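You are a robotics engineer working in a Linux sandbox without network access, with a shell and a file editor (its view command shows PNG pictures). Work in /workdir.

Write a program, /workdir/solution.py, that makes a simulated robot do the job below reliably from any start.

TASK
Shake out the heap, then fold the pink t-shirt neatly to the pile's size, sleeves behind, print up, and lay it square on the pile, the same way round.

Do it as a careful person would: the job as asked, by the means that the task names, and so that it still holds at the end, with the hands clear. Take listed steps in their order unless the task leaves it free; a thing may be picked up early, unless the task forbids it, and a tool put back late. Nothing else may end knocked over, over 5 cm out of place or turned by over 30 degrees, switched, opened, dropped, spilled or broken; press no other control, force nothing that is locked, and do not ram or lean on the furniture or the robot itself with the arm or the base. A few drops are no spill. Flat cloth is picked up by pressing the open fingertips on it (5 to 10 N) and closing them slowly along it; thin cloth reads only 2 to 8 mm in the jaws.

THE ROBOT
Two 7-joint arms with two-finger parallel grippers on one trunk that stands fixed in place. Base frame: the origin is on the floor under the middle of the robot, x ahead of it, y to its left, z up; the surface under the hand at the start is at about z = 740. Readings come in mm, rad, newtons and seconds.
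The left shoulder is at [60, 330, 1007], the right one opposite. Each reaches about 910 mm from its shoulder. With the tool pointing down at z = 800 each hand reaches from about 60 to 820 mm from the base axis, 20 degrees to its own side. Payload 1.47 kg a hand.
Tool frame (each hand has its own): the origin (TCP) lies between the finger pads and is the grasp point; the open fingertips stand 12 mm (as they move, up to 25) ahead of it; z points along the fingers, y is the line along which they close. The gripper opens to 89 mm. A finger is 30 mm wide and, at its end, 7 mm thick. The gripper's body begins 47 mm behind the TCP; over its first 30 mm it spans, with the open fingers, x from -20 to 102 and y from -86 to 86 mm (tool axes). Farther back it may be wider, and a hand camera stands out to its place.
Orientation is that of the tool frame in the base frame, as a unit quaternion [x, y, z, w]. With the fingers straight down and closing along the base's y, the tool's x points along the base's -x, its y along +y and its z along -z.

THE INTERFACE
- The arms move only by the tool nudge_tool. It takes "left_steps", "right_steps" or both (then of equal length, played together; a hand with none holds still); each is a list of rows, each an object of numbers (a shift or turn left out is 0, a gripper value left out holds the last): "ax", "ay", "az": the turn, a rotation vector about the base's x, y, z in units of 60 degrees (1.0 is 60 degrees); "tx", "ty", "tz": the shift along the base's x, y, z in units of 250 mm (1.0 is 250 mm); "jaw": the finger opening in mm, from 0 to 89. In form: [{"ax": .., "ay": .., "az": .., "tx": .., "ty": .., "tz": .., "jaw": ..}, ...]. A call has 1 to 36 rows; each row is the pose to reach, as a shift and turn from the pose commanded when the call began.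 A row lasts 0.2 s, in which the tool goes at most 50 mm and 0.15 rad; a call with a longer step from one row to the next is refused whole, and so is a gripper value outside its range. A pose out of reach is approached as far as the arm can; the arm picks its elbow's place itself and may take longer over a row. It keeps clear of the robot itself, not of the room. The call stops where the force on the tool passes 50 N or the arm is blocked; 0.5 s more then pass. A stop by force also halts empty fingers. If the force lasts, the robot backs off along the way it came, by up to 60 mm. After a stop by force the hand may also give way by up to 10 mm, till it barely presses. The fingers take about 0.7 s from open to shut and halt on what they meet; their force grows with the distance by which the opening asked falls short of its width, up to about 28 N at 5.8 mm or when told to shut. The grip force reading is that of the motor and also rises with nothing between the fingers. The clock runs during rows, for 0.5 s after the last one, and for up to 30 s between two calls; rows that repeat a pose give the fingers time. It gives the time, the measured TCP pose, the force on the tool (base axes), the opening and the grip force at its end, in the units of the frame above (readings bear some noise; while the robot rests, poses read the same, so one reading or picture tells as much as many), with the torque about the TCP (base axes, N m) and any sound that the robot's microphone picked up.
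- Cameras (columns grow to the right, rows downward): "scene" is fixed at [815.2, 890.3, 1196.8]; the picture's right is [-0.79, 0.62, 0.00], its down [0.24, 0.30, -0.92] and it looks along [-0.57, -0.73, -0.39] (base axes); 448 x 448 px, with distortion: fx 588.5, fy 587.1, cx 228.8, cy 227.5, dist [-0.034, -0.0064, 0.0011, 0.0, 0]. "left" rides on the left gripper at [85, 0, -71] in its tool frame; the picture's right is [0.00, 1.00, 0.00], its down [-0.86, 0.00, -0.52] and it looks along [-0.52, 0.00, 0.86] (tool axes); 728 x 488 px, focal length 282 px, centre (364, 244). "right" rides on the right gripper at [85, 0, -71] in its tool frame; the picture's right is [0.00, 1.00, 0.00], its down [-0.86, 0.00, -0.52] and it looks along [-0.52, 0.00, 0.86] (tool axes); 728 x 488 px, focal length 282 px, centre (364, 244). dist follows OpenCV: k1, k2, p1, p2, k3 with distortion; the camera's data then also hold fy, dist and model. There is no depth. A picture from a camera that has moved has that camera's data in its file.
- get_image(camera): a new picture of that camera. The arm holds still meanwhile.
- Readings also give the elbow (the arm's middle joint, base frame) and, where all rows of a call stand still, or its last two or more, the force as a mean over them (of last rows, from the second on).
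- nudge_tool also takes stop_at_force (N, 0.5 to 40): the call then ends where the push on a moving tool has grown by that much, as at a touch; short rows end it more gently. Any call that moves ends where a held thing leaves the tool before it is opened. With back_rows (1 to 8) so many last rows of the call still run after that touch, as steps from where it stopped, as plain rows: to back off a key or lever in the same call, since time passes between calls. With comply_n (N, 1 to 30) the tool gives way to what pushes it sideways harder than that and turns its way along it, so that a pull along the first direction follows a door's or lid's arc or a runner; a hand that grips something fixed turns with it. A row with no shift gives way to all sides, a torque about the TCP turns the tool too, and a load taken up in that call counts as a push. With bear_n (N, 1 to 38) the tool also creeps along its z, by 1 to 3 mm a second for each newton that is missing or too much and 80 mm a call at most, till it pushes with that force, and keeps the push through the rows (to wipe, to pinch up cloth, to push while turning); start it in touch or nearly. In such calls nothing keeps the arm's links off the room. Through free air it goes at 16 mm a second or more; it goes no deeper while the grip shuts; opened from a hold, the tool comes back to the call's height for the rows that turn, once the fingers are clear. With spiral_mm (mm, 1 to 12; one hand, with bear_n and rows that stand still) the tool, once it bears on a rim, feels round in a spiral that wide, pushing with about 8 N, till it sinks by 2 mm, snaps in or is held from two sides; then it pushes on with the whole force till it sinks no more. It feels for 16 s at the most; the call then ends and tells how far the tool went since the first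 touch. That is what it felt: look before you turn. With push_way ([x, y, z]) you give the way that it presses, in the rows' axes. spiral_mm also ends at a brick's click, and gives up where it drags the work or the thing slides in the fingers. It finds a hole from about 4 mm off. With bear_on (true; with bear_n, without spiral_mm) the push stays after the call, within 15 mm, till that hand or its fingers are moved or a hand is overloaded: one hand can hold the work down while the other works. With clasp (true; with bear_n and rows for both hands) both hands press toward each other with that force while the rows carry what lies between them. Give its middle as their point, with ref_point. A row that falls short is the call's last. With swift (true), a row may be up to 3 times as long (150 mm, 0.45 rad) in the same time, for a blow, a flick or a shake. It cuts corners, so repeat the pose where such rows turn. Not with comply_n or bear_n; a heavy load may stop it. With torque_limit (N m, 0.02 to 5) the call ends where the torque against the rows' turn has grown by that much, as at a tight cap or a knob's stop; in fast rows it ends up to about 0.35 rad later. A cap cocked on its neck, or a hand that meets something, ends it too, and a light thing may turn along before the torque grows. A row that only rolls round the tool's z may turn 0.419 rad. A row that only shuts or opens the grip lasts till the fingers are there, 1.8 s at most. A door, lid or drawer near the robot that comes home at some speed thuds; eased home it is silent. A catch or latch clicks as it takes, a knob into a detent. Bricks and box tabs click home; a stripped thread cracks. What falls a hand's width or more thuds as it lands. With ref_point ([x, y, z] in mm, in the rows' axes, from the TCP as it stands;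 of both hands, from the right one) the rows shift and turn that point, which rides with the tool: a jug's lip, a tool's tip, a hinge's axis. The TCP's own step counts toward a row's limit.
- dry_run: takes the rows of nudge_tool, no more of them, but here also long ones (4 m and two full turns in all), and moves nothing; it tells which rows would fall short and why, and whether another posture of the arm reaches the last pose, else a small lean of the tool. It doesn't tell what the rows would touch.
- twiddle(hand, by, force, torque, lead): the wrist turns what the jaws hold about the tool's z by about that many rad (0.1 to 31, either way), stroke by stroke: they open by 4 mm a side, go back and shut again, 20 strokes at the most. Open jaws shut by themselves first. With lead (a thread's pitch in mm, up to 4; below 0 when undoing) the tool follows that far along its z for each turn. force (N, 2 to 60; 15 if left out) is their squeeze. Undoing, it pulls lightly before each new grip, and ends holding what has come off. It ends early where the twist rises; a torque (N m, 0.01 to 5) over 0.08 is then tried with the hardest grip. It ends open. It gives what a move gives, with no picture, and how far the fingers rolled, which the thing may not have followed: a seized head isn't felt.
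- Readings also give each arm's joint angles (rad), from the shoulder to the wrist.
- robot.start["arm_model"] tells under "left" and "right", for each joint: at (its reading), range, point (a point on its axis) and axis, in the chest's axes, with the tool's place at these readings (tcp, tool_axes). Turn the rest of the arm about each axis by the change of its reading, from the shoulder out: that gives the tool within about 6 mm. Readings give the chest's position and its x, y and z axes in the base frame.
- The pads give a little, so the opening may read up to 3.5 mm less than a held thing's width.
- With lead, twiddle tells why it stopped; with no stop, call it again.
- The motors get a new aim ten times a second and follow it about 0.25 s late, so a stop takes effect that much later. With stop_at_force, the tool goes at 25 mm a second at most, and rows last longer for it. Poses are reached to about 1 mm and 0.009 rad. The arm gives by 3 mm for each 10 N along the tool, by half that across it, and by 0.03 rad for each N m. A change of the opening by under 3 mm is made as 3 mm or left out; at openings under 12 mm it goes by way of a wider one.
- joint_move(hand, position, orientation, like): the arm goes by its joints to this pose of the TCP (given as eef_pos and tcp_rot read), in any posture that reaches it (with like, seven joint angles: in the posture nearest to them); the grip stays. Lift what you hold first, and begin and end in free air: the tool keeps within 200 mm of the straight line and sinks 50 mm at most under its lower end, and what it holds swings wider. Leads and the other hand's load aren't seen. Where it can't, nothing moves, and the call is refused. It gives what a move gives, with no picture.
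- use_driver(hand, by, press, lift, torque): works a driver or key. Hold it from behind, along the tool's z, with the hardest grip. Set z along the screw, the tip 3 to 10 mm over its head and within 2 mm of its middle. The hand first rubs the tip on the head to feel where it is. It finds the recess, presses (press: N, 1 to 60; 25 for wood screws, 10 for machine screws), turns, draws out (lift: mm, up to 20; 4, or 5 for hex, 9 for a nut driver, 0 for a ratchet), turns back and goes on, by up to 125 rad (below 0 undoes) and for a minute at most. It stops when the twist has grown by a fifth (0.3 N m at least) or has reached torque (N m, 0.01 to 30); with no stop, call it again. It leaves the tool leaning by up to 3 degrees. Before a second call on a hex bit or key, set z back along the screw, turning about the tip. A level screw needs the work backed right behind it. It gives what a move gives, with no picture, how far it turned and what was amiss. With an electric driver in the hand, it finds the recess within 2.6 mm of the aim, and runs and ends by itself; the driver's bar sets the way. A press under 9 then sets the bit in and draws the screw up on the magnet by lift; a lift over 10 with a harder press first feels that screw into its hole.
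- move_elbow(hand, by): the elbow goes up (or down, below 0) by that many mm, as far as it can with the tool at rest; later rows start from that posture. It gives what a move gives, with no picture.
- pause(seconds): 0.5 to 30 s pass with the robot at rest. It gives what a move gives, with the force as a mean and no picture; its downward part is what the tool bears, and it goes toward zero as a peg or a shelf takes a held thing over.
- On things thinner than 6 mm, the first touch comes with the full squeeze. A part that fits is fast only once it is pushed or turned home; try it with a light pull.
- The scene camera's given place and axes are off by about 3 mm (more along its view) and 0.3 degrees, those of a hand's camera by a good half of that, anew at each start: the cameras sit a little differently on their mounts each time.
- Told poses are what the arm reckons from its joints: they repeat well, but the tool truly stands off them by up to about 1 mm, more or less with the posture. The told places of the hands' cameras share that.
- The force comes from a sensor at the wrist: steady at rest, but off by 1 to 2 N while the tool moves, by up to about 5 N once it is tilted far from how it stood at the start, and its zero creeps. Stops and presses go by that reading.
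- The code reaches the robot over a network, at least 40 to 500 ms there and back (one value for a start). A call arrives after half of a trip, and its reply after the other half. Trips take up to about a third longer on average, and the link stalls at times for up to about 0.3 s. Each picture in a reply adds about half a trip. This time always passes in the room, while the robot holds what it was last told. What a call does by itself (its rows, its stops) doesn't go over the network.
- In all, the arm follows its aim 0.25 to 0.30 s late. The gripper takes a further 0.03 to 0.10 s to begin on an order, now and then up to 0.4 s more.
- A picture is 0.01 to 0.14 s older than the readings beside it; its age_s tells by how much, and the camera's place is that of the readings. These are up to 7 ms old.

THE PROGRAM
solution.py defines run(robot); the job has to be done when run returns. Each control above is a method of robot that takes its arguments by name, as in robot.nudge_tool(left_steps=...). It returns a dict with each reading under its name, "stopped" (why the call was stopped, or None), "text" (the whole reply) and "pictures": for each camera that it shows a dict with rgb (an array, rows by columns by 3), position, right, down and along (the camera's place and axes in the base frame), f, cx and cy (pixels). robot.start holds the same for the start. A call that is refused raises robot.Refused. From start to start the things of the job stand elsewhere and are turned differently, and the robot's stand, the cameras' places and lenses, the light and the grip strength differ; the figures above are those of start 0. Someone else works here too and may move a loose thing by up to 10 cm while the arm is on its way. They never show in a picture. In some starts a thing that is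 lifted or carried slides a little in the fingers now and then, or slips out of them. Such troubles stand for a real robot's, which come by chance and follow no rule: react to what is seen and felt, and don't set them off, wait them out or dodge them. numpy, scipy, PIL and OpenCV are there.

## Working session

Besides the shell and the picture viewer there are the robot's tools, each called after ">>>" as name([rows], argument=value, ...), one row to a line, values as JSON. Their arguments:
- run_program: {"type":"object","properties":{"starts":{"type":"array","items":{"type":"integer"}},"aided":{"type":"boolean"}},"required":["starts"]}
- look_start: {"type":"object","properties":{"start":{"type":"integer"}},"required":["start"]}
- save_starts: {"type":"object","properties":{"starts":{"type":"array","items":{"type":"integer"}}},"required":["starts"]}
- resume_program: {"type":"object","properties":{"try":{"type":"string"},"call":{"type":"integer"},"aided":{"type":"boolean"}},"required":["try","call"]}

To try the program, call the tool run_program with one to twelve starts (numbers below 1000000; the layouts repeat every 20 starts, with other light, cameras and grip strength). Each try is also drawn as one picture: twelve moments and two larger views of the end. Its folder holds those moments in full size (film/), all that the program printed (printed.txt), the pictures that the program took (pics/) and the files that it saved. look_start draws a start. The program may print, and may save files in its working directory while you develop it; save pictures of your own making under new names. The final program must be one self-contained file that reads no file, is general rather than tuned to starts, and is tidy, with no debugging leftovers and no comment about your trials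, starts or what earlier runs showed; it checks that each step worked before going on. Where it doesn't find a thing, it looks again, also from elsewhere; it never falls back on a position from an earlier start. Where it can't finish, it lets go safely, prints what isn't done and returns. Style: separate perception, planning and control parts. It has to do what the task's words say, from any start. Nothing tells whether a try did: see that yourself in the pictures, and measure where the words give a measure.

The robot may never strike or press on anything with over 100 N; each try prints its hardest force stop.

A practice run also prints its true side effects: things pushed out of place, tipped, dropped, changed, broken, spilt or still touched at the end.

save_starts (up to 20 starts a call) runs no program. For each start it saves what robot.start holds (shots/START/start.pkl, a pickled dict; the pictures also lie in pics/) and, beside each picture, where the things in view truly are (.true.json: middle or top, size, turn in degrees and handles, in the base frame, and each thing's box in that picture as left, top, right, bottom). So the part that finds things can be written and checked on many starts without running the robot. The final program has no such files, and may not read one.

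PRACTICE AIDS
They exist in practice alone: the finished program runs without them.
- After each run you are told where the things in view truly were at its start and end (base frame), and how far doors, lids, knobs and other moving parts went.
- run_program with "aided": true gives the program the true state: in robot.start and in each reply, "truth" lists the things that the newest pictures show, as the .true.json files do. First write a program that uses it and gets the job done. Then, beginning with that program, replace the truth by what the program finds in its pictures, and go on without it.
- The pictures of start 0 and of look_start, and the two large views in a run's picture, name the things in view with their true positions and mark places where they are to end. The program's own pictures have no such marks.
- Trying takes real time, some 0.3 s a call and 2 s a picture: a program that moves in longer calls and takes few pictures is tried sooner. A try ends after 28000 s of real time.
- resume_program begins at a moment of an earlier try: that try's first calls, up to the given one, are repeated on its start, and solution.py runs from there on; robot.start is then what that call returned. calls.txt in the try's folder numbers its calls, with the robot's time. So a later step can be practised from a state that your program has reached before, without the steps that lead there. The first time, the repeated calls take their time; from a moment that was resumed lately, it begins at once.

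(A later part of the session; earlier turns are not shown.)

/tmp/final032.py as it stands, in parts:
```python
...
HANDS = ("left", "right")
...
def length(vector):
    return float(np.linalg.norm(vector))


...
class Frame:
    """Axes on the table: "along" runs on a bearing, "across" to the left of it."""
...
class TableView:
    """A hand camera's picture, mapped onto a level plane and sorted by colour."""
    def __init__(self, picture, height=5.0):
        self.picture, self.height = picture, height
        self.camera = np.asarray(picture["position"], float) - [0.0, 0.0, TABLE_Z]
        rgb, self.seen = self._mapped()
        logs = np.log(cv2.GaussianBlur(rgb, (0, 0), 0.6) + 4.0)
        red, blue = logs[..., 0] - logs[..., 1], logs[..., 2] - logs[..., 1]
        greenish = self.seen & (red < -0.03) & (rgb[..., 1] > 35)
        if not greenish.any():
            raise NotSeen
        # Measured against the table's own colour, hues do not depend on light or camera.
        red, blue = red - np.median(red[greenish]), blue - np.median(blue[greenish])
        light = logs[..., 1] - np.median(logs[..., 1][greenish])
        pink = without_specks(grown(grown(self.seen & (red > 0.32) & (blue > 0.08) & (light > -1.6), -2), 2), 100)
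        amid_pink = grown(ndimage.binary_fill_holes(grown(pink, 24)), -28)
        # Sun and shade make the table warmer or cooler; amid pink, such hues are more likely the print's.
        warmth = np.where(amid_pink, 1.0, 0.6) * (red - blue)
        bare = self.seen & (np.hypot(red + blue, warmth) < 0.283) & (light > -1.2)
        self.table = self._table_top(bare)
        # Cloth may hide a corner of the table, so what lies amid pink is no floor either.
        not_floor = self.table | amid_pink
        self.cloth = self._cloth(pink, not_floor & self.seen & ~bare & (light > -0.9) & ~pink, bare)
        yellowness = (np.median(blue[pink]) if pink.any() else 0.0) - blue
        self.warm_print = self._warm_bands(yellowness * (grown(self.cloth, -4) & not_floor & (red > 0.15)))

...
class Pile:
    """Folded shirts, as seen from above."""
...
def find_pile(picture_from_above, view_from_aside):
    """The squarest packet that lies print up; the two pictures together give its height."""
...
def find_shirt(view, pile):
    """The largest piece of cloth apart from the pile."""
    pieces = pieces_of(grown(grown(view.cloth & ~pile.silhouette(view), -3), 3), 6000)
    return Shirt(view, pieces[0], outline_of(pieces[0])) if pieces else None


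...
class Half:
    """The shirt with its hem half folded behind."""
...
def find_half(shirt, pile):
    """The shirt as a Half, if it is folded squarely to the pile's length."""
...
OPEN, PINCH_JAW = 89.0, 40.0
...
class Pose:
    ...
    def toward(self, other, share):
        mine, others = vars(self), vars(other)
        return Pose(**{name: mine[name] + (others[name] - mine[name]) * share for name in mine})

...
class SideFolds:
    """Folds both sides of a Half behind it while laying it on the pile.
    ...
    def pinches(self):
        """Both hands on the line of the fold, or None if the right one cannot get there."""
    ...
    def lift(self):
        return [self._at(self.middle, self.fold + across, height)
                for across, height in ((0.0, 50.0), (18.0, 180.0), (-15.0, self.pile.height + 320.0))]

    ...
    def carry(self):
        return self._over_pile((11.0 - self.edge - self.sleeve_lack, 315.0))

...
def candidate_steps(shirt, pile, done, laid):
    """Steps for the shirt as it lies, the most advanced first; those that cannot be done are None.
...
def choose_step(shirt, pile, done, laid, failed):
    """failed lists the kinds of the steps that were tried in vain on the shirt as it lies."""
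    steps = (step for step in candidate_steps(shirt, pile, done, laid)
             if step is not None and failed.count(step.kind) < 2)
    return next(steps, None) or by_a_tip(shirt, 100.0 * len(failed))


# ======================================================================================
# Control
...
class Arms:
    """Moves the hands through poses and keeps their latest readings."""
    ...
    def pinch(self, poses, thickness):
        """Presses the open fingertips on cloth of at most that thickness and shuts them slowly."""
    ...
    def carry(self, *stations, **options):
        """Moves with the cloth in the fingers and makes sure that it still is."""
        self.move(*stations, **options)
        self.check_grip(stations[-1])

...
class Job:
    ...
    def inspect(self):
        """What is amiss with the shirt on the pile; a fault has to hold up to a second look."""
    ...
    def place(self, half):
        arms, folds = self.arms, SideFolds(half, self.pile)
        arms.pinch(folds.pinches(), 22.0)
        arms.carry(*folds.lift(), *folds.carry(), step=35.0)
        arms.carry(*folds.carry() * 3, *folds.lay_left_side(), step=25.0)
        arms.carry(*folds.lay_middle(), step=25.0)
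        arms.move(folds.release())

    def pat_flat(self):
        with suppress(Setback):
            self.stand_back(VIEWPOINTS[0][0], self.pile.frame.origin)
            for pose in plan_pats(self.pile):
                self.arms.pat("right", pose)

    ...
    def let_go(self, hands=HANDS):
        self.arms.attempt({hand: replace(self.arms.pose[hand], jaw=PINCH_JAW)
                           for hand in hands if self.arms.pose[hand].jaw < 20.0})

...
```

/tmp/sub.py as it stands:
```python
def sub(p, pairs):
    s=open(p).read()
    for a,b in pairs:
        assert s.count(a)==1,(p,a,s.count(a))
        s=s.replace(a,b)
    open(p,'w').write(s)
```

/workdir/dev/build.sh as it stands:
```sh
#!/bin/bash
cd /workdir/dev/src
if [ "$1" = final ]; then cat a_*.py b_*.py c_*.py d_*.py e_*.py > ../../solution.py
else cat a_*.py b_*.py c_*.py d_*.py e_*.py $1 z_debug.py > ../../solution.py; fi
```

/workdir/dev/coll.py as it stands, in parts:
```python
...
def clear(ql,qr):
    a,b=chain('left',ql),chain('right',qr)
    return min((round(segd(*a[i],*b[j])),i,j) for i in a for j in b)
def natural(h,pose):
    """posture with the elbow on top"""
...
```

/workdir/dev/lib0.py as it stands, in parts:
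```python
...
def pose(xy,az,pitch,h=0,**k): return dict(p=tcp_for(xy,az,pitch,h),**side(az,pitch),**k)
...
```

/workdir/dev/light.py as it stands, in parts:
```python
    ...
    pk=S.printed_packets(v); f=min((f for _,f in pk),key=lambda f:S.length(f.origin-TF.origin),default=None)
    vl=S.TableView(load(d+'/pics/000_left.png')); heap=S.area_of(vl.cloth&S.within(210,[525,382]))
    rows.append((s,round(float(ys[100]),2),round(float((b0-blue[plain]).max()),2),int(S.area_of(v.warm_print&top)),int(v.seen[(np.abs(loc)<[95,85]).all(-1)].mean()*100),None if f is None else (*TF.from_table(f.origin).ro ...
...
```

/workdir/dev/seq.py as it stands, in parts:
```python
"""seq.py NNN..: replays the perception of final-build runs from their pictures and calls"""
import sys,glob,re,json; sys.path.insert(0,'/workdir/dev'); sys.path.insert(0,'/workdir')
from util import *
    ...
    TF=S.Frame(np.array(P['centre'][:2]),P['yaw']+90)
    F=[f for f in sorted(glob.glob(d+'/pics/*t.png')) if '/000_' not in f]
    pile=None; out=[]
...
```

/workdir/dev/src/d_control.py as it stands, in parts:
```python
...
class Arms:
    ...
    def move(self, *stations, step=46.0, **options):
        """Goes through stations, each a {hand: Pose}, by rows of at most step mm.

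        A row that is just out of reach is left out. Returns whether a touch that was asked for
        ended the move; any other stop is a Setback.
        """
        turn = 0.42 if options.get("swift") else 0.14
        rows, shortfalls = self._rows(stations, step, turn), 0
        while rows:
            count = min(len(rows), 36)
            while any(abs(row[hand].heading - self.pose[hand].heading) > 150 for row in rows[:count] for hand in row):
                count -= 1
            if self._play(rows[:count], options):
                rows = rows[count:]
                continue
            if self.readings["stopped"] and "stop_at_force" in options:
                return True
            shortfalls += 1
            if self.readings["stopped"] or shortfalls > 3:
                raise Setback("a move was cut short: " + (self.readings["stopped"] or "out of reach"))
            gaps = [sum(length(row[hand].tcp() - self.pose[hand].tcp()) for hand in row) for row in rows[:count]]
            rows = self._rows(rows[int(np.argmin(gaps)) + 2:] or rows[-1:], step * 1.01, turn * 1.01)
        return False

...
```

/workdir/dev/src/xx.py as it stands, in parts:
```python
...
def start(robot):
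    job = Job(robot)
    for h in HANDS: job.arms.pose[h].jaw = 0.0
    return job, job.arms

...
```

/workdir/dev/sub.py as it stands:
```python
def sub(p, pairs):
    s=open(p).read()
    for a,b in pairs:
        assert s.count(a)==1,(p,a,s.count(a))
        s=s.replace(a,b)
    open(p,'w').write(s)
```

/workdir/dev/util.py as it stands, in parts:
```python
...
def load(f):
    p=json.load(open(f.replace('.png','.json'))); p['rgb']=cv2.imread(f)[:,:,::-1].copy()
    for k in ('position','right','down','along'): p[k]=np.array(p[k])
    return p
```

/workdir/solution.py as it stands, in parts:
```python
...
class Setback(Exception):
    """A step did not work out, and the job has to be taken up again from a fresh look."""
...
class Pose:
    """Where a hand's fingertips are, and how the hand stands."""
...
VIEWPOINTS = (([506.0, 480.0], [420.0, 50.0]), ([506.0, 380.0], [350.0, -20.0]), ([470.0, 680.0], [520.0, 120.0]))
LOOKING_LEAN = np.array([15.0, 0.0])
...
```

>>> resume_program(try="032_start418", call=92)

```text
start 418: the program ran to its end; ended at 279 s after 1 calls; force stops 0; side effects: tee is still touched; picture: runs/034_start418/film.png
truly, at the start (base frame, mm): pink t-shirt middle [533.0, 388.0, 765.0], its own corners (two of the hem, then the upper outer ends) [[512.0, 364.0, 741.0], [516.0, 284.0, 741.0], [484.0, 323.0, 745.0], [561.0, 442.0, 748.0]], the middle of its top edge [435.0, 342.0, 742.0], 25% lying open; folded pink t-shirt middle [419.0, 81.0, 770.0], turned -90.0 degrees; folded pink t-shirt middle [425.0, 86.0, 750.0], turned -92.0 degrees
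truly, at the end (base frame, mm): pink t-shirt middle [535.0, 439.0, 746.0], its own corners (two of the hem, then the upper outer ends) [[442.0, 655.0, 745.0], [317.0, 395.0, 742.0], [510.0, 266.0, 741.0], [665.0, 551.0, 741.0]], the middle of its top edge [677.0, 362.0, 742.0], 85% lying open; folded pink t-shirt middle [425.0, 86.0, 750.0], turned -92.0 degrees; folded pink t-shirt middle [419.0, 81.0, 770.0], turned -90.0 degrees
[{'tx': 0.0, 'ty': 0.0, 'tz': -0.006800000000000182, 'ax': 0.0, 'ay': 0.0, 'az': 0.0}, {'tx': 0.0, 'ty': 0.0, 'tz': -0.005599999999999909, 'ax': 0.0, 'ay': 0.0, 'az': 0.0, 'jaw': 28.0}, {'tx': 0.0, 'ty': 0.0, 'tz': -0.004400000000000091, 'ax': 0.0, 'ay': 0.0, 'az': 0.0, 'jaw': 16.0}, {'tx': 0.0, 'ty': 0.0, 'tz': -0.003199999999999818, 'ax': 0.0, 'ay': 0.0, 'az': 0.0, 'jaw': 0.0}]
{'time': 278.4, 'left_eef_pos': [595.3, 561.8, 766.7], 'left_wrist_force': [-0.7, -0.5, 3.5], 'left_torque': [0.01, -0.06, 0.02], 'left_opening': 3.4, 'left_grip_force': 22.9, 'right_eef_pos': [472.5, 323.6, 769.9], 'right_wrist_force': [0.3, 0.6, 1.5], 'right_torque': [-0.04, 0.0, 0.01], 'right_opening': 3.4, 'right_grip_force': 21.6}
```

```bash
cd /workdir; cp /tmp/final032.py solution.py; cat > /tmp/clr.py <<'EOF'
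import sys,glob,re,json,pickle; sys.path.insert(0,'/workdir/dev'); sys.path.insert(0,'/workdir')
from util import *
import solution as S
out=[]
for d in sorted(glob.glob('/workdir/runs/03[012]_*')+glob.glob('/workdir/runs/024_*')):
    F=[f for f in sorted(glob.glob(d+'/pics/*t.png')) if '/000_' not in f]
    pile=None
    for k in range(0,len(F)-1,2):
        L=load(F[k]); v=S.TableView(L)
        if pile is None:
            pile=S.find_pile(load(F[k+1]),v); continue
        if L['position'][1]<460: continue
        sh=S.find_shirt(v,pile)
        if sh is None: continue
        h=S.find_half(sh,pile)
        if h and abs(h.frame.way)<35: out.append((F[k][14:].replace('pics/','').replace('_left.png',''),h,pile))
pickle.dump(out,open('/tmp/halves.pkl','wb')); print(len(out))
EOF
time python3 /tmp/clr.py; cat > /tmp/clr2.py <<'EOF'
import sys,pickle; sys.path.insert(0,'/workdir/dev'); sys.path.insert(0,'/workdir')
import numpy as np, solution as S, coll
R=[]
for n,h,pile in pickle.load(open('/tmp/halves.pkl','rb')):
    f=S.SideFolds(h,pile); p=f.pinches()
    if p is None: print(n,'no pinch'); continue
    st=[p]+f.lift()[:2]
    rows=[p,{k:p[k].toward(st[1][k],.5) for k in p},st[1]]+[{k:st[1][k].toward(st[2][k],t) for k in p} for t in (.25,.5,.75,1)]
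    c=[coll.clear(coll.natural('left',r['left'])[0],coll.natural('right',r['right'])[0]) for r in rows]
    R.append((min(x[0] for x in c[:5]),n,f.middle.origin.round().tolist(),round(h.frame.way),round(h.length),round(f.alongs['left']-f.alongs['right']),round(S.length(p['right'].lean)),round(p['right'].heading-180-h.frame.way),[x[0] for x in c],min(c)[1:]))
for r in sorted(R): print(*r)
EOF
time python3 /tmp/clr2.py; grep -n "" runs/031_start309/calls.txt | sed -n 60,175p | cut -d: -f2 | tr '\n' ';' | sed 's/ s nudge_tool//g'
```

```text
65
129 032_start407/100 [388.0, 425.0] -4 203 133 28 0 [129, 151, 157, 178, 194, 204, 209] ('up', 'fore')
134 030_start220/253 [395.0, 428.0] -3 208 128 28 0 [134, 155, 155, 176, 193, 207, 215] ('up', 'fore')
135 024_start106/184 [400.0, 435.0] -3 202 134 28 0 [135, 157, 163, 182, 196, 208, 216] ('up', 'fore')
135 030_start220/444 [392.0, 429.0] -2 200 136 28 0 [135, 155, 159, 180, 196, 209, 215] ('up', 'fore')
136 030_start220/098 [390.0, 434.0] -1 198 138 28 0 [136, 156, 165, 183, 197, 210, 215] ('up', 'fore')
138 030_start215/183 [399.0, 424.0] -4 204 132 28 0 [138, 158, 156, 177, 194, 207, 217] ('up', 'fore')
140 031_start309/194 [400.0, 430.0] -4 196 140 28 0 [140, 160, 162, 182, 197, 209, 219] ('up', 'fore')
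141 031_start309/184 [401.0, 430.0] -3 196 140 28 0 [141, 161, 162, 182, 197, 209, 220] ('up', 'fore')
141 032_start417/083 [398.0, 421.0] -4 214 122 26 0 [141, 159, 149, 171, 190, 204, 216] ('up', 'fore')
143 030_start229/100 [406.0, 440.0] -2 208 128 28 3 [143, 163, 165, 182, 195, 207, 220] ('up', 'fore')
144 024_start107/101 [400.0, 433.0] -1 202 134 28 0 [144, 164, 164, 182, 196, 210, 224] ('up', 'fore')
144 031_start306/201 [403.0, 440.0] -1 196 140 28 0 [144, 165, 172, 188, 199, 210, 222] ('up', 'fore')
145 024_start110/192 [403.0, 422.0] -3 201 135 28 0 [145, 164, 155, 177, 194, 208, 224] ('up', 'fore')
145 030_start219/338 [404.0, 444.0] 0 200 136 28 0 [145, 165, 172, 187, 198, 210, 223] ('up', 'fore')
145 032_start405/084 [398.0, 421.0] -3 198 138 27 0 [145, 163, 157, 178, 195, 209, 221] ('up', 'fore')
145 032_start419/115 [408.0, 440.0] -2 200 136 28 0 [145, 166, 169, 185, 198, 209, 221] ('up', 'fore')
146 031_start302/084 [401.0, 429.0] -2 196 140 28 0 [146, 165, 162, 182, 197, 210, 225] ('up', 'fore')
146 031_start319/100 [400.0, 448.0] 0 196 140 28 3 [146, 164, 176, 190, 200, 211, 221] ('up', 'fore')
147 032_start415/131 [400.0, 409.0] -3 201 135 12 0 [162, 154, 147, 172, 192, 209, 227] ('fore', 'fore')
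148 024_start100/267 [399.0, 427.0] -1 199 137 27 0 [148, 166, 162, 181, 196, 210, 225] ('up', 'fore')
148 031_start308/127 [405.0, 432.0] -1 200 136 28 0 [148, 167, 164, 183, 197, 210, 224] ('up', 'fore')
148 032_start400/084 [404.0, 413.0] -4 208 128 20 0 [167, 163, 148, 172, 191, 207, 224] ('fore', 'fore')
149 024_start109/116 [410.0, 440.0] -1 202 134 28 0 [149, 169, 167, 184, 197, 209, 223] ('up', 'fore')
149 030_start229/334 [402.0, 429.0] -1 197 139 28 0 [149, 167, 163, 182, 197, 210, 226] ('up', 'fore')
150 030_start214/186 [402.0, 412.0] -3 192 136 17 0 [175, 163, 150, 174, 193, 209, 227] ('fore', 'fore')
150 030_start215/361 [403.0, 427.0] -1 199 137 28 0 [150, 168, 162, 182, 196, 210, 226] ('up', 'fore')
150 030_start216/159 [409.0, 421.0] -4 197 139 28 0 [150, 169, 159, 180, 196, 209, 224] ('up', 'fore')
150 030_start229/506 [404.0, 435.0] 0 199 137 28 0 [150, 168, 166, 184, 197, 210, 225] ('up', 'fore')
150 031_start307/101 [405.0, 427.0] -2 194 138 28 0 [150, 168, 161, 181, 196, 209, 224] ('up', 'fore')
150 032_start418/139 [400.0, 411.0] -1 194 138 13 0 [168, 159, 150, 175, 194, 210, 230] ('fore', 'fore')
151 024_start111/084 [403.0, 422.0] -2 206 130 21 0 [165, 168, 151, 174, 192, 208, 226] ('fore', 'fore')
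151 030_start218/085 [409.0, 423.0] -3 198 138 28 0 [151, 169, 160, 180, 196, 209, 224] ('up', 'fore')
151 031_start304/150 [400.0, 424.0] -2 200 136 26 0 [151, 167, 157, 178, 195, 209, 225] ('up', 'fore')
151 032_start407/119 [395.0, 413.0] -5 199 137 22 0 [155, 166, 151, 174, 194, 208, 216] ('fore', 'fore')
152 030_start219/085 [407.0, 438.0] 0 197 139 28 0 [152, 171, 170, 187, 199, 211, 225] ('up', 'fore')
152 030_start225/082 [405.0, 412.0] -2 197 139 17 0 [178, 165, 152, 176, 194, 210, 228] ('fore', 'fore')
152 032_start402/086 [404.0, 431.0] 0 197 139 28 0 [152, 169, 164, 183, 197, 211, 226] ('up', 'fore')
153 024_start102/086 [407.0, 420.0] -1 207 129 18 0 [177, 165, 153, 175, 193, 209, 226] ('fore', 'fore')
153 024_start103/319 [397.0, 416.0] -4 198 138 20 0 [165, 168, 153, 176, 194, 209, 221] ('fore', 'fore')
153 024_start105/084 [404.0, 419.0] -2 204 132 20 0 [171, 168, 153, 175, 193, 209, 226] ('fore', 'fore')
153 032_start410/227 [403.0, 420.0] -2 209 127 23 0 [159, 170, 153, 175, 192, 208, 224] ('fore', 'fore')
153 032_start412/184 [405.0, 420.0] -2 203 133 20 0 [171, 168, 153, 176, 193, 209, 226] ('fore', 'fore')
155 024_start103/167 [397.0, 420.0] -2 193 137 21 0 [165, 171, 155, 177, 195, 209, 225] ('fore', 'fore')
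155 024_start104/086 [408.0, 416.0] -1 191 135 19 0 [182, 168, 155, 177, 194, 210, 228] ('fore', 'fore')
155 030_start217/084 [400.0, 421.0] -1 202 134 18 0 [174, 166, 155, 177, 194, 209, 227] ('fore', 'fore')
155 030_start223/184 [402.0, 413.0] -3 197 139 19 0 [173, 169, 155, 177, 195, 210, 227] ('fore', 'fore')
156 024_start100/085 [401.0, 417.0] -2 196 140 18 0 [177, 169, 156, 179, 196, 210, 228] ('fore', 'fore')
156 024_start101/085 [398.0, 419.0] -2 199 137 20 0 [168, 171, 156, 178, 195, 210, 227] ('fore', 'fore')
156 024_start108/111 [406.0, 420.0] -3 194 138 25 0 [159, 174, 156, 178, 195, 209, 225] ('fore', 'fore')
156 030_start223/336 [399.0, 416.0] -2 197 139 18 0 [175, 168, 156, 178, 195, 210, 228] ('fore', 'fore')
156 030_start223/483 [399.0, 418.0] -2 195 139 19 0 [173, 170, 156, 178, 196, 210, 227] ('fore', 'fore')
156 030_start223/657 [401.0, 417.0] -3 197 139 24 0 [156, 170, 157, 179, 196, 209, 224] ('up', 'fore')
156 031_start310/444 [404.0, 417.0] -2 195 139 18 0 [179, 168, 156, 178, 195, 210, 228] ('fore', 'fore')
156 032_start403/102 [404.0, 415.0] 0 196 140 14 0 [173, 165, 156, 179, 196, 212, 231] ('fore', 'fore')
157 030_start212/149 [399.0, 423.0] -2 197 139 24 0 [157, 170, 158, 180, 196, 210, 225] ('up', 'fore')
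157 030_start220/109 [394.0, 420.0] -1 197 139 18 0 [172, 170, 157, 179, 196, 211, 226] ('fore', 'fore')
157 031_start301/087 [402.0, 418.0] -1 193 137 18 0 [180, 169, 157, 179, 195, 211, 229] ('fore', 'fore')
157 031_start316/158 [404.0, 421.0] -2 202 134 22 0 [165, 173, 157, 178, 195, 209, 226] ('fore', 'fore')
158 031_start310/268 [406.0, 424.0] -2 196 140 25 0 [160, 174, 158, 179, 196, 210, 226] ('fore', 'fore')
158 032_start414/210 [409.0, 422.0] -2 198 138 23 0 [168, 175, 158, 179, 195, 210, 226] ('fore', 'fore')
159 031_start313/086 [397.0, 423.0] -1 200 136 21 0 [164, 174, 159, 180, 196, 210, 225] ('fore', 'fore')
160 030_start213/085 [408.0, 424.0] 0 193 137 22 0 [174, 176, 160, 181, 196, 211, 228] ('fore', 'fore')
160 030_start215/538 [401.0, 420.0] -1 199 137 21 0 [169, 174, 160, 180, 196, 210, 227] ('fore', 'fore')
160 031_start310/117 [410.0, 434.0] 1 209 127 26 0 [160, 175, 160, 179, 194, 209, 224] ('fore', 'wr')
160 031_start311/086 [412.0, 426.0] 0 196 140 23 0 [173, 178, 160, 181, 196, 211, 228] ('fore', 'fore')
60 152.7 s get_image;61 152.9 s get_image;62 156.9;63 158.6;64 160.2;65 162.8;66 166.7;67 170.0;68 171.6;69 174.4;70 180.7;71 181.9;72 186.1;73 186.1 s get_image;74 186.3 s get_image;75 191.7;76 193.5;77 195.3;78 202.3;79 206.7;80 208.9;81 209.7;82 212.3;83 218.5;84 219.7;85 223.9;86 223.9 s get_image;87 224.1 s get_image;88 228.6;89 230.4;90 232.0;91 234.8;92 238.6;93 240.4;94 242.0;95 245.4;96 251.5;97 252.7;98 256.0;99 256.0 s get_image;100 256.2 s get_image;101 259.8;102 261.3;103 262.9;104 269.9;105 274.1;106 275.7;107 276.5;108 279.3;109 285.1;110 286.3;111 290.8;112 290.9 s get_image;113 291.0 s get_image;114 294.8;115 296.4;116 298.0;117 304.8;118 307.8;119 309.2;120 310.0;121 312.8;122 318.8;123 320.9;124 325.0;125 325.0 s get_image;126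 325.2 s get_image;127 329.4;128 331.2;129 332.8;130 340.0;131 344.2;132 345.6;133 346.4;134 349.0;135 355.8;136 357.1;137 362.4;138 362.4 s get_image;139 362.6 s get_image;140 366.9;141 368.4;142 369.9;143 381.4;144 384.5;145 388.8;146 390.2;147 394.0;148 395.7 s joint_move;149 395.8 s get_image;150 395.9 s get_image;151 400.7;152 402.3;153 403.9;154 408.9;155 409.9;156 413.5;157 416.6;158 416.6 s get_image;159 416.8 s get_image;160 421.7;161 424.6;162 426.7;163 428.5;164 431.2;165 437.2;166 441.8;167 444.8;168 446.2;169 451.5;170 453.1;171 454.9 s joint_move;172 457.9;173 460.1;174 461.3;175 462.7;
real	0m47.318s
user	0m44.502s
sys	0m2.846s

real	0m2.514s
user	0m2.652s
sys	0m0.048s
```

```bash
cd /workdir; cat > /tmp/mk407.py <<'EOF'
import sys,pickle; sys.path.insert(0,'/workdir/dev'); sys.path.insert(0,'/workdir')
import numpy as np, solution as S
n,h,p=[x for x in pickle.load(open('/tmp/halves.pkl','rb')) if x[0]=='032_start407/100'][0]
F=lambda f:f"Frame(np.array({f.origin.tolist()}), {f.way})"
open('/tmp/head407.py','w').write(f"""

HALF = Half({F(h.frame)}, {float(h.length)}, {float(h.left_reach)})
PILE = Pile({F(p.frame)}, np.array({p.size.tolist()}), {p.height}, {F(p.print_frame)}, None)
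_play = Arms._play
def logged(self, rows, options):
    ok = _play(self, rows, options); r = self.readings
    print(r['time'], len(rows), r['stopped'], *[(h[0], r[h+'_eef_pos'], np.round(r[h+'_joint angles'],2).tolist(), r[h+'_elbow'], r[h+'_opening']) for h in HANDS])
    return ok
Arms._play = logged
""")
EOF
python3 /tmp/mk407.py; cat /tmp/final032.py /tmp/head407.py > solution.py; cat >> solution.py <<'EOF'
def run(robot):
    arms = Arms(robot); folds = SideFolds(HALF, PILE)
    for h in HANDS: arms.pose[h] = replace(arms.pose[h], jaw=OPEN)
    print(robot.start['left_joint angles'], robot.start['right_joint angles'])
    arms.pinch(folds.pinches(), 22.0)
    for k in range(3):
        try:
            arms.carry(*folds.lift()[min(k,1):2], step=35.0); break
        except Setback as s: print("SETBACK", s)
EOF
```

```text
(no output)
```

>>> resume_program(try="032_start407", call=76)

```text
start 407: the program ran to its end; ended at 252 s after 6 calls; force stops 0; side effects: tee is still touched; picture: runs/035_start407/film.png
truly, at the start (base frame, mm): pink t-shirt middle [515.0, 385.0, 765.0], its own corners (two of the hem, then the upper outer ends) [[544.0, 374.0, 741.0], [618.0, 406.0, 741.0], [593.0, 363.0, 745.0], [455.0, 392.0, 748.0]], the middle of its top edge [593.0, 310.0, 742.0], 25% lying open; folded pink t-shirt middle [445.0, 41.0, 770.0], turned -88.0 degrees; folded pink t-shirt middle [451.0, 47.0, 750.0], turned -90.0 degrees
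truly, at the end (base frame, mm): pink t-shirt middle [387.0, 386.0, 833.0], its own corners (two of the hem, then the upper outer ends) [[477.0, 446.0, 742.0], [473.0, 343.0, 889.0], [399.0, 330.0, 803.0], [446.0, 509.0, 743.0]], the middle of its top edge [474.0, 361.0, 867.0], 25% lying open; folded pink t-shirt middle [445.0, 41.0, 770.0], turned -88.0 degrees; folded pink t-shirt middle [451.0, 47.0, 750.0], turned -90.0 degrees
[0.016, -0.131, -0.344, 1.456, 0.033, 1.567, -0.321] [0.887, -0.002, 0.021, 1.682, -0.209, 1.297, 0.951]
234.6 20 None ('l', [448.1, 365.7, 915.7], [0.09, -0.11, -0.17, 2.29, -0.04, 1.08, -0.11], [79.9, 337.1, 1304.0], 56.2) ('r', [310.1, 301.2, 892.6], [1.15, 0.75, 0.28, 1.25, -0.69, 1.17, -0.94], [144.0, -107.9, 1186.0], 55.8)
237.3 6 None ('l', [438.2, 342.2, 788.4], [0.0, 0.16, -0.02, 2.39, -0.02, 0.79, -0.07], [160.0, 331.1, 1287.9], 51.5) ('r', [289.7, 351.3, 790.5], [1.25, 1.1, 0.28, 0.94, -0.81, 1.18, -1.36], [136.9, -56.0, 1094.0], 51.5)
240.0 1 stopped in row 1 (right hand): the force on the tool changed by as much as was asked; the commanded pose now lies on the row's line, as far along as the tool got ('l', [438.0, 342.2, 788.6], [0.0, 0.16, -0.02, 2.39, -0.02, 0.79, -0.07], [158.9, 330.9, 1287.7], 51.5) ('r', [289.1, 351.6, 767.6], [1.22, 1.15, 0.35, 0.92, -0.89, 1.18, -1.32], [142.9, -54.1, 1080.1], 48.4)
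242.3 1 stopped in row 1 (left hand): the force on the tool changed by as much as was asked; the commanded pose now lies on the row's line, as far along as the tool got ('l', [439.0, 342.0, 769.4], [0.0, 0.22, -0.02, 2.4, -0.02, 0.74, -0.07], [173.9, 330.9, 1282.2], 49.5) ('r', [289.2, 351.6, 767.8], [1.22, 1.15, 0.35, 0.92, -0.89, 1.18, -1.32], [142.9, -54.1, 1080.1], 48.4)
249.8 4 None ('l', [439.4, 342.0, 771.0], [-0.0, 0.21, -0.02, 2.4, -0.02, 0.74, -0.07], [172.1, 331.1, 1282.9], 6.2) ('r', [288.9, 351.5, 769.3], [1.22, 1.15, 0.35, 0.92, -0.89, 1.18, -1.32], [143.0, -53.8, 1081.2], 2.3)
252.2 6 None ('l', [438.5, 370.7, 941.0], [-0.16, -0.0, -0.15, 2.12, 0.33, 1.39, -0.49], [109.1, 345.2, 1299.9], 5.9) ('r', [295.2, 354.5, 939.2], [0.74, 0.62, 0.59, 1.62, -0.81, 0.42, -1.29], [192.0, -168.0, 1218.9], 2.3)
```

```bash
cd /workdir; python3 - <<'EOF'
import sys; sys.path.insert(0,'dev')
from sub import sub
sub('dev/src/d_control.py',[("""        A row that is just out of reach is left out. Returns whether a touch that was asked for
        ended the move; any other stop is a Setback.
""","""        A row that is just out of reach, or too near the other arm, is left out. Returns whether a
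        touch that was asked for ended the move; any other stop is a Setback.
"""),
("""            if self.readings["stopped"] and "stop_at_force" in options:
                return True
            shortfalls += 1
            if self.readings["stopped"] or shortfalls > 3:
                raise Setback("a move was cut short: " + (self.readings["stopped"] or "out of reach"))
""","""            stop = self.readings["stopped"]
            if stop and "stop_at_force" in options:
                return True
            shortfalls += 1
            if (stop and "near the other arm" not in stop) or shortfalls > 3:
                raise Setback("a move was cut short: " + (stop or "out of reach"))
""")])
EOF
dev/build.sh final; cat /tmp/head407.py >> solution.py; cat >> solution.py <<'EOF'
def run(robot):
    arms = Arms(robot); folds = SideFolds(HALF, PILE)
    arms.pose = {"left": Pose(np.array(VIEWPOINTS[0][0]), 477.0, 0.0, LOOKING_LEAN, OPEN), "right": Pose(np.array(VIEWPOINTS[0][1]), 350.0, 0.0, LOOKING_LEAN, OPEN)}
    arms.pinch(folds.pinches(), 22.0)
    try: arms.carry(*folds.lift(), *folds.carry(), step=35.0)
    except Setback as s: print("SETBACK", s)
EOF
```

```text
(no output)
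```

>>> resume_program(try="032_start407", call=76)

```text
start 407: the program ran to its end; ended at 260 s after 6 calls; force stops 0; side effects: tee is still touched; picture: runs/036_start407/film.png
truly, at the start (base frame, mm): pink t-shirt middle [515.0, 385.0, 765.0], its own corners (two of the hem, then the upper outer ends) [[544.0, 374.0, 741.0], [618.0, 406.0, 741.0], [593.0, 363.0, 745.0], [455.0, 392.0, 748.0]], the middle of its top edge [593.0, 310.0, 742.0], 25% lying open; folded pink t-shirt middle [445.0, 41.0, 770.0], turned -88.0 degrees; folded pink t-shirt middle [451.0, 47.0, 750.0], turned -90.0 degrees
truly, at the end (base frame, mm): pink t-shirt middle [453.0, -27.0, 1001.0], its own corners (two of the hem, then the upper outer ends) [[529.0, -55.0, 865.0], [545.0, -35.0, 1069.0], [464.0, -62.0, 980.0], [476.0, 9.0, 821.0]], the middle of its top edge [546.0, -17.0, 1045.0], 12% lying open; folded pink t-shirt middle [445.0, 41.0, 770.0], turned -88.0 degrees; folded pink t-shirt middle [451.0, 47.0, 750.0], turned -90.0 degrees
234.6 20 None ('l', [446.0, 365.0, 914.8], [0.09, -0.11, -0.17, 2.3, -0.05, 1.09, -0.1], [80.1, 337.2, 1304.2], 56.9) ('r', [309.5, 300.5, 892.2], [1.15, 0.75, 0.26, 1.25, -0.68, 1.17, -0.94], [143.2, -107.0, 1186.1], 55.8)
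237.3 6 None ('l', [436.1, 341.9, 787.6], [-0.01, 0.17, -0.01, 2.39, -0.03, 0.8, -0.06], [161.0, 331.0, 1287.1], 50.3) ('r', [288.3, 351.2, 790.0], [1.26, 1.11, 0.27, 0.92, -0.79, 1.19, -1.36], [135.1, -55.0, 1091.9], 49.5)
240.2 1 stopped in row 1 (right hand): the force on the tool changed by as much as was asked; the commanded pose now lies on the row's line, as far along as the tool got ('l', [436.2, 342.0, 787.9], [-0.01, 0.17, -0.01, 2.39, -0.03, 0.8, -0.06], [160.1, 331.0, 1287.0], 50.3) ('r', [288.9, 352.4, 767.7], [1.18, 1.19, 0.46, 0.89, -0.99, 1.23, -1.31], [149.9, -54.1, 1072.9], 49.5)
242.4 1 stopped in row 1 (left hand): the force on the tool changed by as much as was asked; the commanded pose now lies on the row's line, as far along as the tool got ('l', [436.5, 342.0, 769.7], [-0.01, 0.21, -0.01, 2.4, -0.03, 0.74, -0.06], [172.9, 331.9, 1282.2], 49.5) ('r', [288.9, 351.8, 767.8], [1.18, 1.18, 0.46, 0.9, -0.99, 1.23, -1.3], [150.2, -54.1, 1074.0], 49.5)
254.2 4 None ('l', [438.3, 342.0, 771.3], [-0.0, 0.21, -0.01, 2.39, -0.04, 0.75, -0.05], [173.0, 330.9, 1282.1], 6.2) ('r', [288.6, 351.7, 769.0], [1.18, 1.18, 0.46, 0.9, -0.99, 1.23, -1.3], [150.1, -55.0, 1075.0], 2.0)
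259.9 23 None ('l', [504.3, -22.0, 1123.1], [0.39, 0.44, 0.3, 1.03, 0.06, 1.72, 0.72], [210.1, 251.0, 1251.1], 5.9) ('r', [363.1, -34.3, 1123.0], [-0.04, -0.48, 0.65, 2.0, 0.26, 1.3, -2.64], [-35.1, -294.1, 1286.7], 2.0)
```

```bash
cd /workdir; python3 - <<'EOF'
import sys; sys.path.insert(0,'dev')
from sub import sub
sub('dev/src/c_planning.py',[('''    """failed lists the kinds of the steps that were tried in vain on the shirt as it lies."""
    steps = (step for step in candidate_steps(shirt, pile, done, laid)
             if step is not None and failed.count(step.kind) < 2)
''','''    """failed lists the kinds of the steps that were tried in vain on the shirt as it lies.

    A step gets two tries, but placing only one: ridges left by its pinches would be folded in.
    """
    steps = (step for step in candidate_steps(shirt, pile, done, laid)
             if step is not None and failed.count(step.kind) < (1 if step.kind == "place" else 2))
''')])
EOF
dev/build.sh final; cp solution.py /tmp/final037.py; diff /tmp/final032.py solution.py
cat > /tmp/t1.py <<'EOF'
import sys,pickle; sys.path.insert(0,'/workdir/dev'); sys.path.insert(0,'/workdir')
from util import *
import solution as S
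for n,h,p in pickle.load(open('/tmp/halves.pkl','rb'))[-16:]:
    r,k=n.split('/'); sh=S.find_shirt(S.TableView(load(f'/workdir/runs/{r}/pics/{k}_left.png')),p)
    done=['draw','stretch','cuffs','hem','halve']; laid=S.Frame(np.array([315.,290]),-2.5)
    a=S.choose_step(sh,p,done,laid,[]); b=S.choose_step(sh,p,done,laid,['place'])
    print(n,a.kind,b.kind,np.round(b.tips).tolist())
EOF
python3 /tmp/t1.py
cat /tmp/head407.py >> solution.py; cat >> solution.py <<'EOF'
class Blocking:
    def __init__(self, robot): self.r, self.start, self.Refused, self.left = robot, robot.start, robot.Refused, 1
    def __getattr__(self, n): return getattr(self.r, n)
    def nudge_tool(self, **kw):
        if self.left and len(kw.get("left_steps", [])) == 23:
            self.left = 0
            out = dict(self.r.nudge_tool(**{k: v[:2] for k, v in kw.items()}))
            out["stopped"] = "stopped in row 3 (left hand): the arm was blocked (arm near the other arm); the commanded pose is now the measured one"
            return out
        return self.r.nudge_tool(**kw)
def run(robot):
    job = Job(Blocking(robot)); job.pile = PILE
    job.arms.pose = {"left": Pose(np.array(VIEWPOINTS[0][0]), 477.0, 0.0, LOOKING_LEAN, OPEN), "right": Pose(np.array(VIEWPOINTS[0][1]), 350.0, 0.0, LOOKING_LEAN, OPEN)}
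    job.place(HALF); job.let_go(); Arms._play = _play; job.pat_flat(); print(job.inspect())
EOF
```

```text
775c775,778
<     """failed lists the kinds of the steps that were tried in vain on the shirt as it lies."""
---
>     """failed lists the kinds of the steps that were tried in vain on the shirt as it lies.
> 
>     A step gets two tries, but placing only one: ridges left by its pinches would be folded in.
>     """
777c780
<              if step is not None and failed.count(step.kind) < 2)
---
>              if step is not None and failed.count(step.kind) < (1 if step.kind == "place" else 2))
822,823c825,826
<         A row that is just out of reach is left out. Returns whether a touch that was asked for
<         ended the move; any other stop is a Setback.
---
>         A row that is just out of reach, or too near the other arm, is left out. Returns whether a
>         touch that was asked for ended the move; any other stop is a Setback.
834c837,838
<             if self.readings["stopped"] and "stop_at_force" in options:
---
>             stop = self.readings["stopped"]
>             if stop and "stop_at_force" in options:
837,838c841,842
<             if self.readings["stopped"] or shortfalls > 3:
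<                 raise Setback("a move was cut short: " + (self.readings["stopped"] or "out of reach"))
---
>             if (stop and "near the other arm" not in stop) or shortfalls > 3:
>                 raise Setback("a move was cut short: " + (stop or "out of reach"))
031_start313/086 place stretch [[394.0, 238.0], [418.0, 622.0]]
031_start316/158 place stretch [[356.0, 240.0], [422.0, 610.0]]
031_start319/100 place stretch [[374.0, 266.0], [406.0, 642.0]]
032_start400/084 place stretch [[404.0, 228.0], [446.0, 606.0]]
032_start402/086 place stretch [[386.0, 236.0], [424.0, 610.0]]
032_start403/102 place stretch [[428.0, 234.0], [418.0, 606.0]]
032_start405/084 place stretch [[404.0, 230.0], [412.0, 624.0]]
032_start407/100 place stretch [[390.0, 238.0], [400.0, 634.0]]
032_start407/119 place stretch [[392.0, 240.0], [422.0, 626.0]]
032_start410/227 place stretch [[394.0, 238.0], [418.0, 612.0]]
032_start412/184 place stretch [[426.0, 238.0], [408.0, 634.0]]
032_start414/210 place stretch [[390.0, 242.0], [424.0, 624.0]]
032_start415/131 place stretch [[380.0, 226.0], [424.0, 602.0]]
032_start417/083 place stretch [[414.0, 238.0], [424.0, 624.0]]
032_start418/139 place stretch [[418.0, 228.0], [436.0, 594.0]]
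032_start419/115 place stretch [[386.0, 250.0], [438.0, 630.0]]
```

>>> resume_program(try="032_start407", call=76)

```text
start 407: the program ran to its end; ended at 329 s after 34 calls; force stops 0; side effects: none; picture: runs/037_start407/film.png
truly, at the start (base frame, mm): pink t-shirt middle [515.0, 385.0, 765.0], its own corners (two of the hem, then the upper outer ends) [[544.0, 374.0, 741.0], [618.0, 406.0, 741.0], [593.0, 363.0, 745.0], [455.0, 392.0, 748.0]], the middle of its top edge [593.0, 310.0, 742.0], 25% lying open; folded pink t-shirt middle [445.0, 41.0, 770.0], turned -88.0 degrees; folded pink t-shirt middle [451.0, 47.0, 750.0], turned -90.0 degrees
truly, at the end (base frame, mm): pink t-shirt middle [452.0, 44.0, 794.0], its own corners (two of the hem, then the upper outer ends) [[523.0, 27.0, 782.0], [543.0, 2.0, 782.0], [465.0, 89.0, 799.0], [471.0, 23.0, 782.0]], the middle of its top edge [545.0, 37.0, 782.0], 26% lying open; folded pink t-shirt middle [445.0, 41.0, 770.0], turned -88.0 degrees; folded pink t-shirt middle [451.0, 47.0, 750.0], turned -90.0 degrees
 [1.15, 0.75, 0.26, 1.25, -0.68, 1.17, -0.94], [143.2, -107.0, 1186.1], 55.8)
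237.3 6 None ('l', [436.1, 341.9, 787.6], [-0.01, 0.17, -0.01, 2.39, -0.03, 0.8, -0.06], [161.0, 331.0, 1287.1], 50.3) ('r', [288.3, 351.2, 790.0], [1.26, 1.11, 0.27, 0.92, -0.79, 1.19, -1.36], [135.1, -55.0, 1091.9], 49.5)
240.2 1 stopped in row 1 (right hand): the force on the tool changed by as much as was asked; the commanded pose now lies on the row's line, as far along as the tool got ('l', [436.2, 342.0, 787.9], [-0.01, 0.17, -0.01, 2.39, -0.03, 0.8, -0.06], [160.1, 331.0, 1287.0], 50.3) ('r', [288.9, 352.4, 767.7], [1.18, 1.19, 0.46, 0.89, -0.99, 1.23, -1.31], [149.9, -54.1, 1072.9], 49.5)
242.4 1 stopped in row 1 (left hand): the force on the tool changed by as much as was asked; the commanded pose now lies on the row's line, as far along as the tool got ('l', [436.5, 342.0, 769.7], [-0.01, 0.21, -0.01, 2.4, -0.03, 0.74, -0.06], [172.9, 331.9, 1282.2], 49.5) ('r', [288.9, 351.8, 767.8], [1.18, 1.18, 0.46, 0.9, -0.99, 1.23, -1.3], [150.2, -54.1, 1074.0], 49.5)
254.2 4 None ('l', [438.3, 342.0, 771.3], [-0.0, 0.21, -0.01, 2.39, -0.04, 0.75, -0.05], [173.0, 330.9, 1282.1], 6.2) ('r', [288.6, 351.7, 769.0], [1.18, 1.18, 0.46, 0.9, -0.99, 1.23, -1.3], [150.1, -55.0, 1075.0], 2.0)
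256.5 23 stopped in row 3 (left hand): the arm was blocked (arm near the other arm); the commanded pose is now the measured one ('l', [437.9, 342.2, 812.6], [-0.0, 0.11, -0.01, 2.37, -0.04, 0.88, -0.06], [145.1, 331.0, 1292.1], 6.2) ('r', [293.3, 349.5, 813.1], [1.0, 1.08, 0.61, 0.99, -0.82, 1.18, -1.45], [185.9, -80.1, 1106.7], 2.0)
261.9 22 None ('l', [503.9, -22.2, 1123.3], [0.38, 0.42, 0.31, 1.06, 0.07, 1.7, 0.72], [207.0, 253.0, 1254.1], 5.9) ('r', [362.8, -33.6, 1123.5], [-0.04, -0.48, 0.65, 2.01, 0.27, 1.29, -2.65], [-37.0, -293.9, 1286.1], 2.0)
266.9 16 None ('l', [497.7, 179.1, 927.5], [0.06, 0.13, 0.16, 2.0, 0.27, 1.18, 0.13], [148.1, 317.0, 1291.1], 5.9) ('r', [355.9, 160.2, 927.5], [0.08, 0.28, 0.99, 2.09, -0.44, 0.55, -1.84], [166.0, -278.0, 1280.0], 2.0)
270.3 12 None ('l', [506.5, -14.1, 830.6], [0.41, 0.59, 0.24, 1.62, 0.0, 1.09, 0.66], [243.0, 235.9, 1222.2], 5.9) ('r', [363.8, -21.8, 829.6], [-0.3, 0.07, 1.12, 2.5, -0.44, 0.49, -2.0], [116.0, -298.1, 1298.0], 2.0)
272.1 1 None ('l', [506.2, -24.4, 832.3], [0.43, 0.61, 0.24, 1.6, 0.0, 1.11, 0.68], [244.9, 231.9, 1219.0], 30.0) ('r', [364.6, -31.2, 832.0], [-0.34, 0.01, 1.14, 2.52, -0.32, 0.47, -2.1], [99.1, -293.1, 1300.1], 30.0)
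[]
```

```bash
cd /workdir; dev/build.sh final; cmp solution.py /tmp/final037.py && echo final_restored; mkdir -p dev/old/v038; cp solution.py dev/old/v038/; cp -r dev/src dev/old/v038/; tail -12 solution.py; python3 dev/fin2.py 1 400 037
```

```text
final_restored
        self.let_go()
        self.arms.attempt(self.clear_of_the_cloth())


def run(robot):
    job = Job(robot)
    try:
        faults = job.run()
    except Stuck as reason:
        faults = [str(reason)]
    job.leave()
    print("Not done: " + "; ".join(faults) if faults else "The shirt lies folded on the pile.")
```

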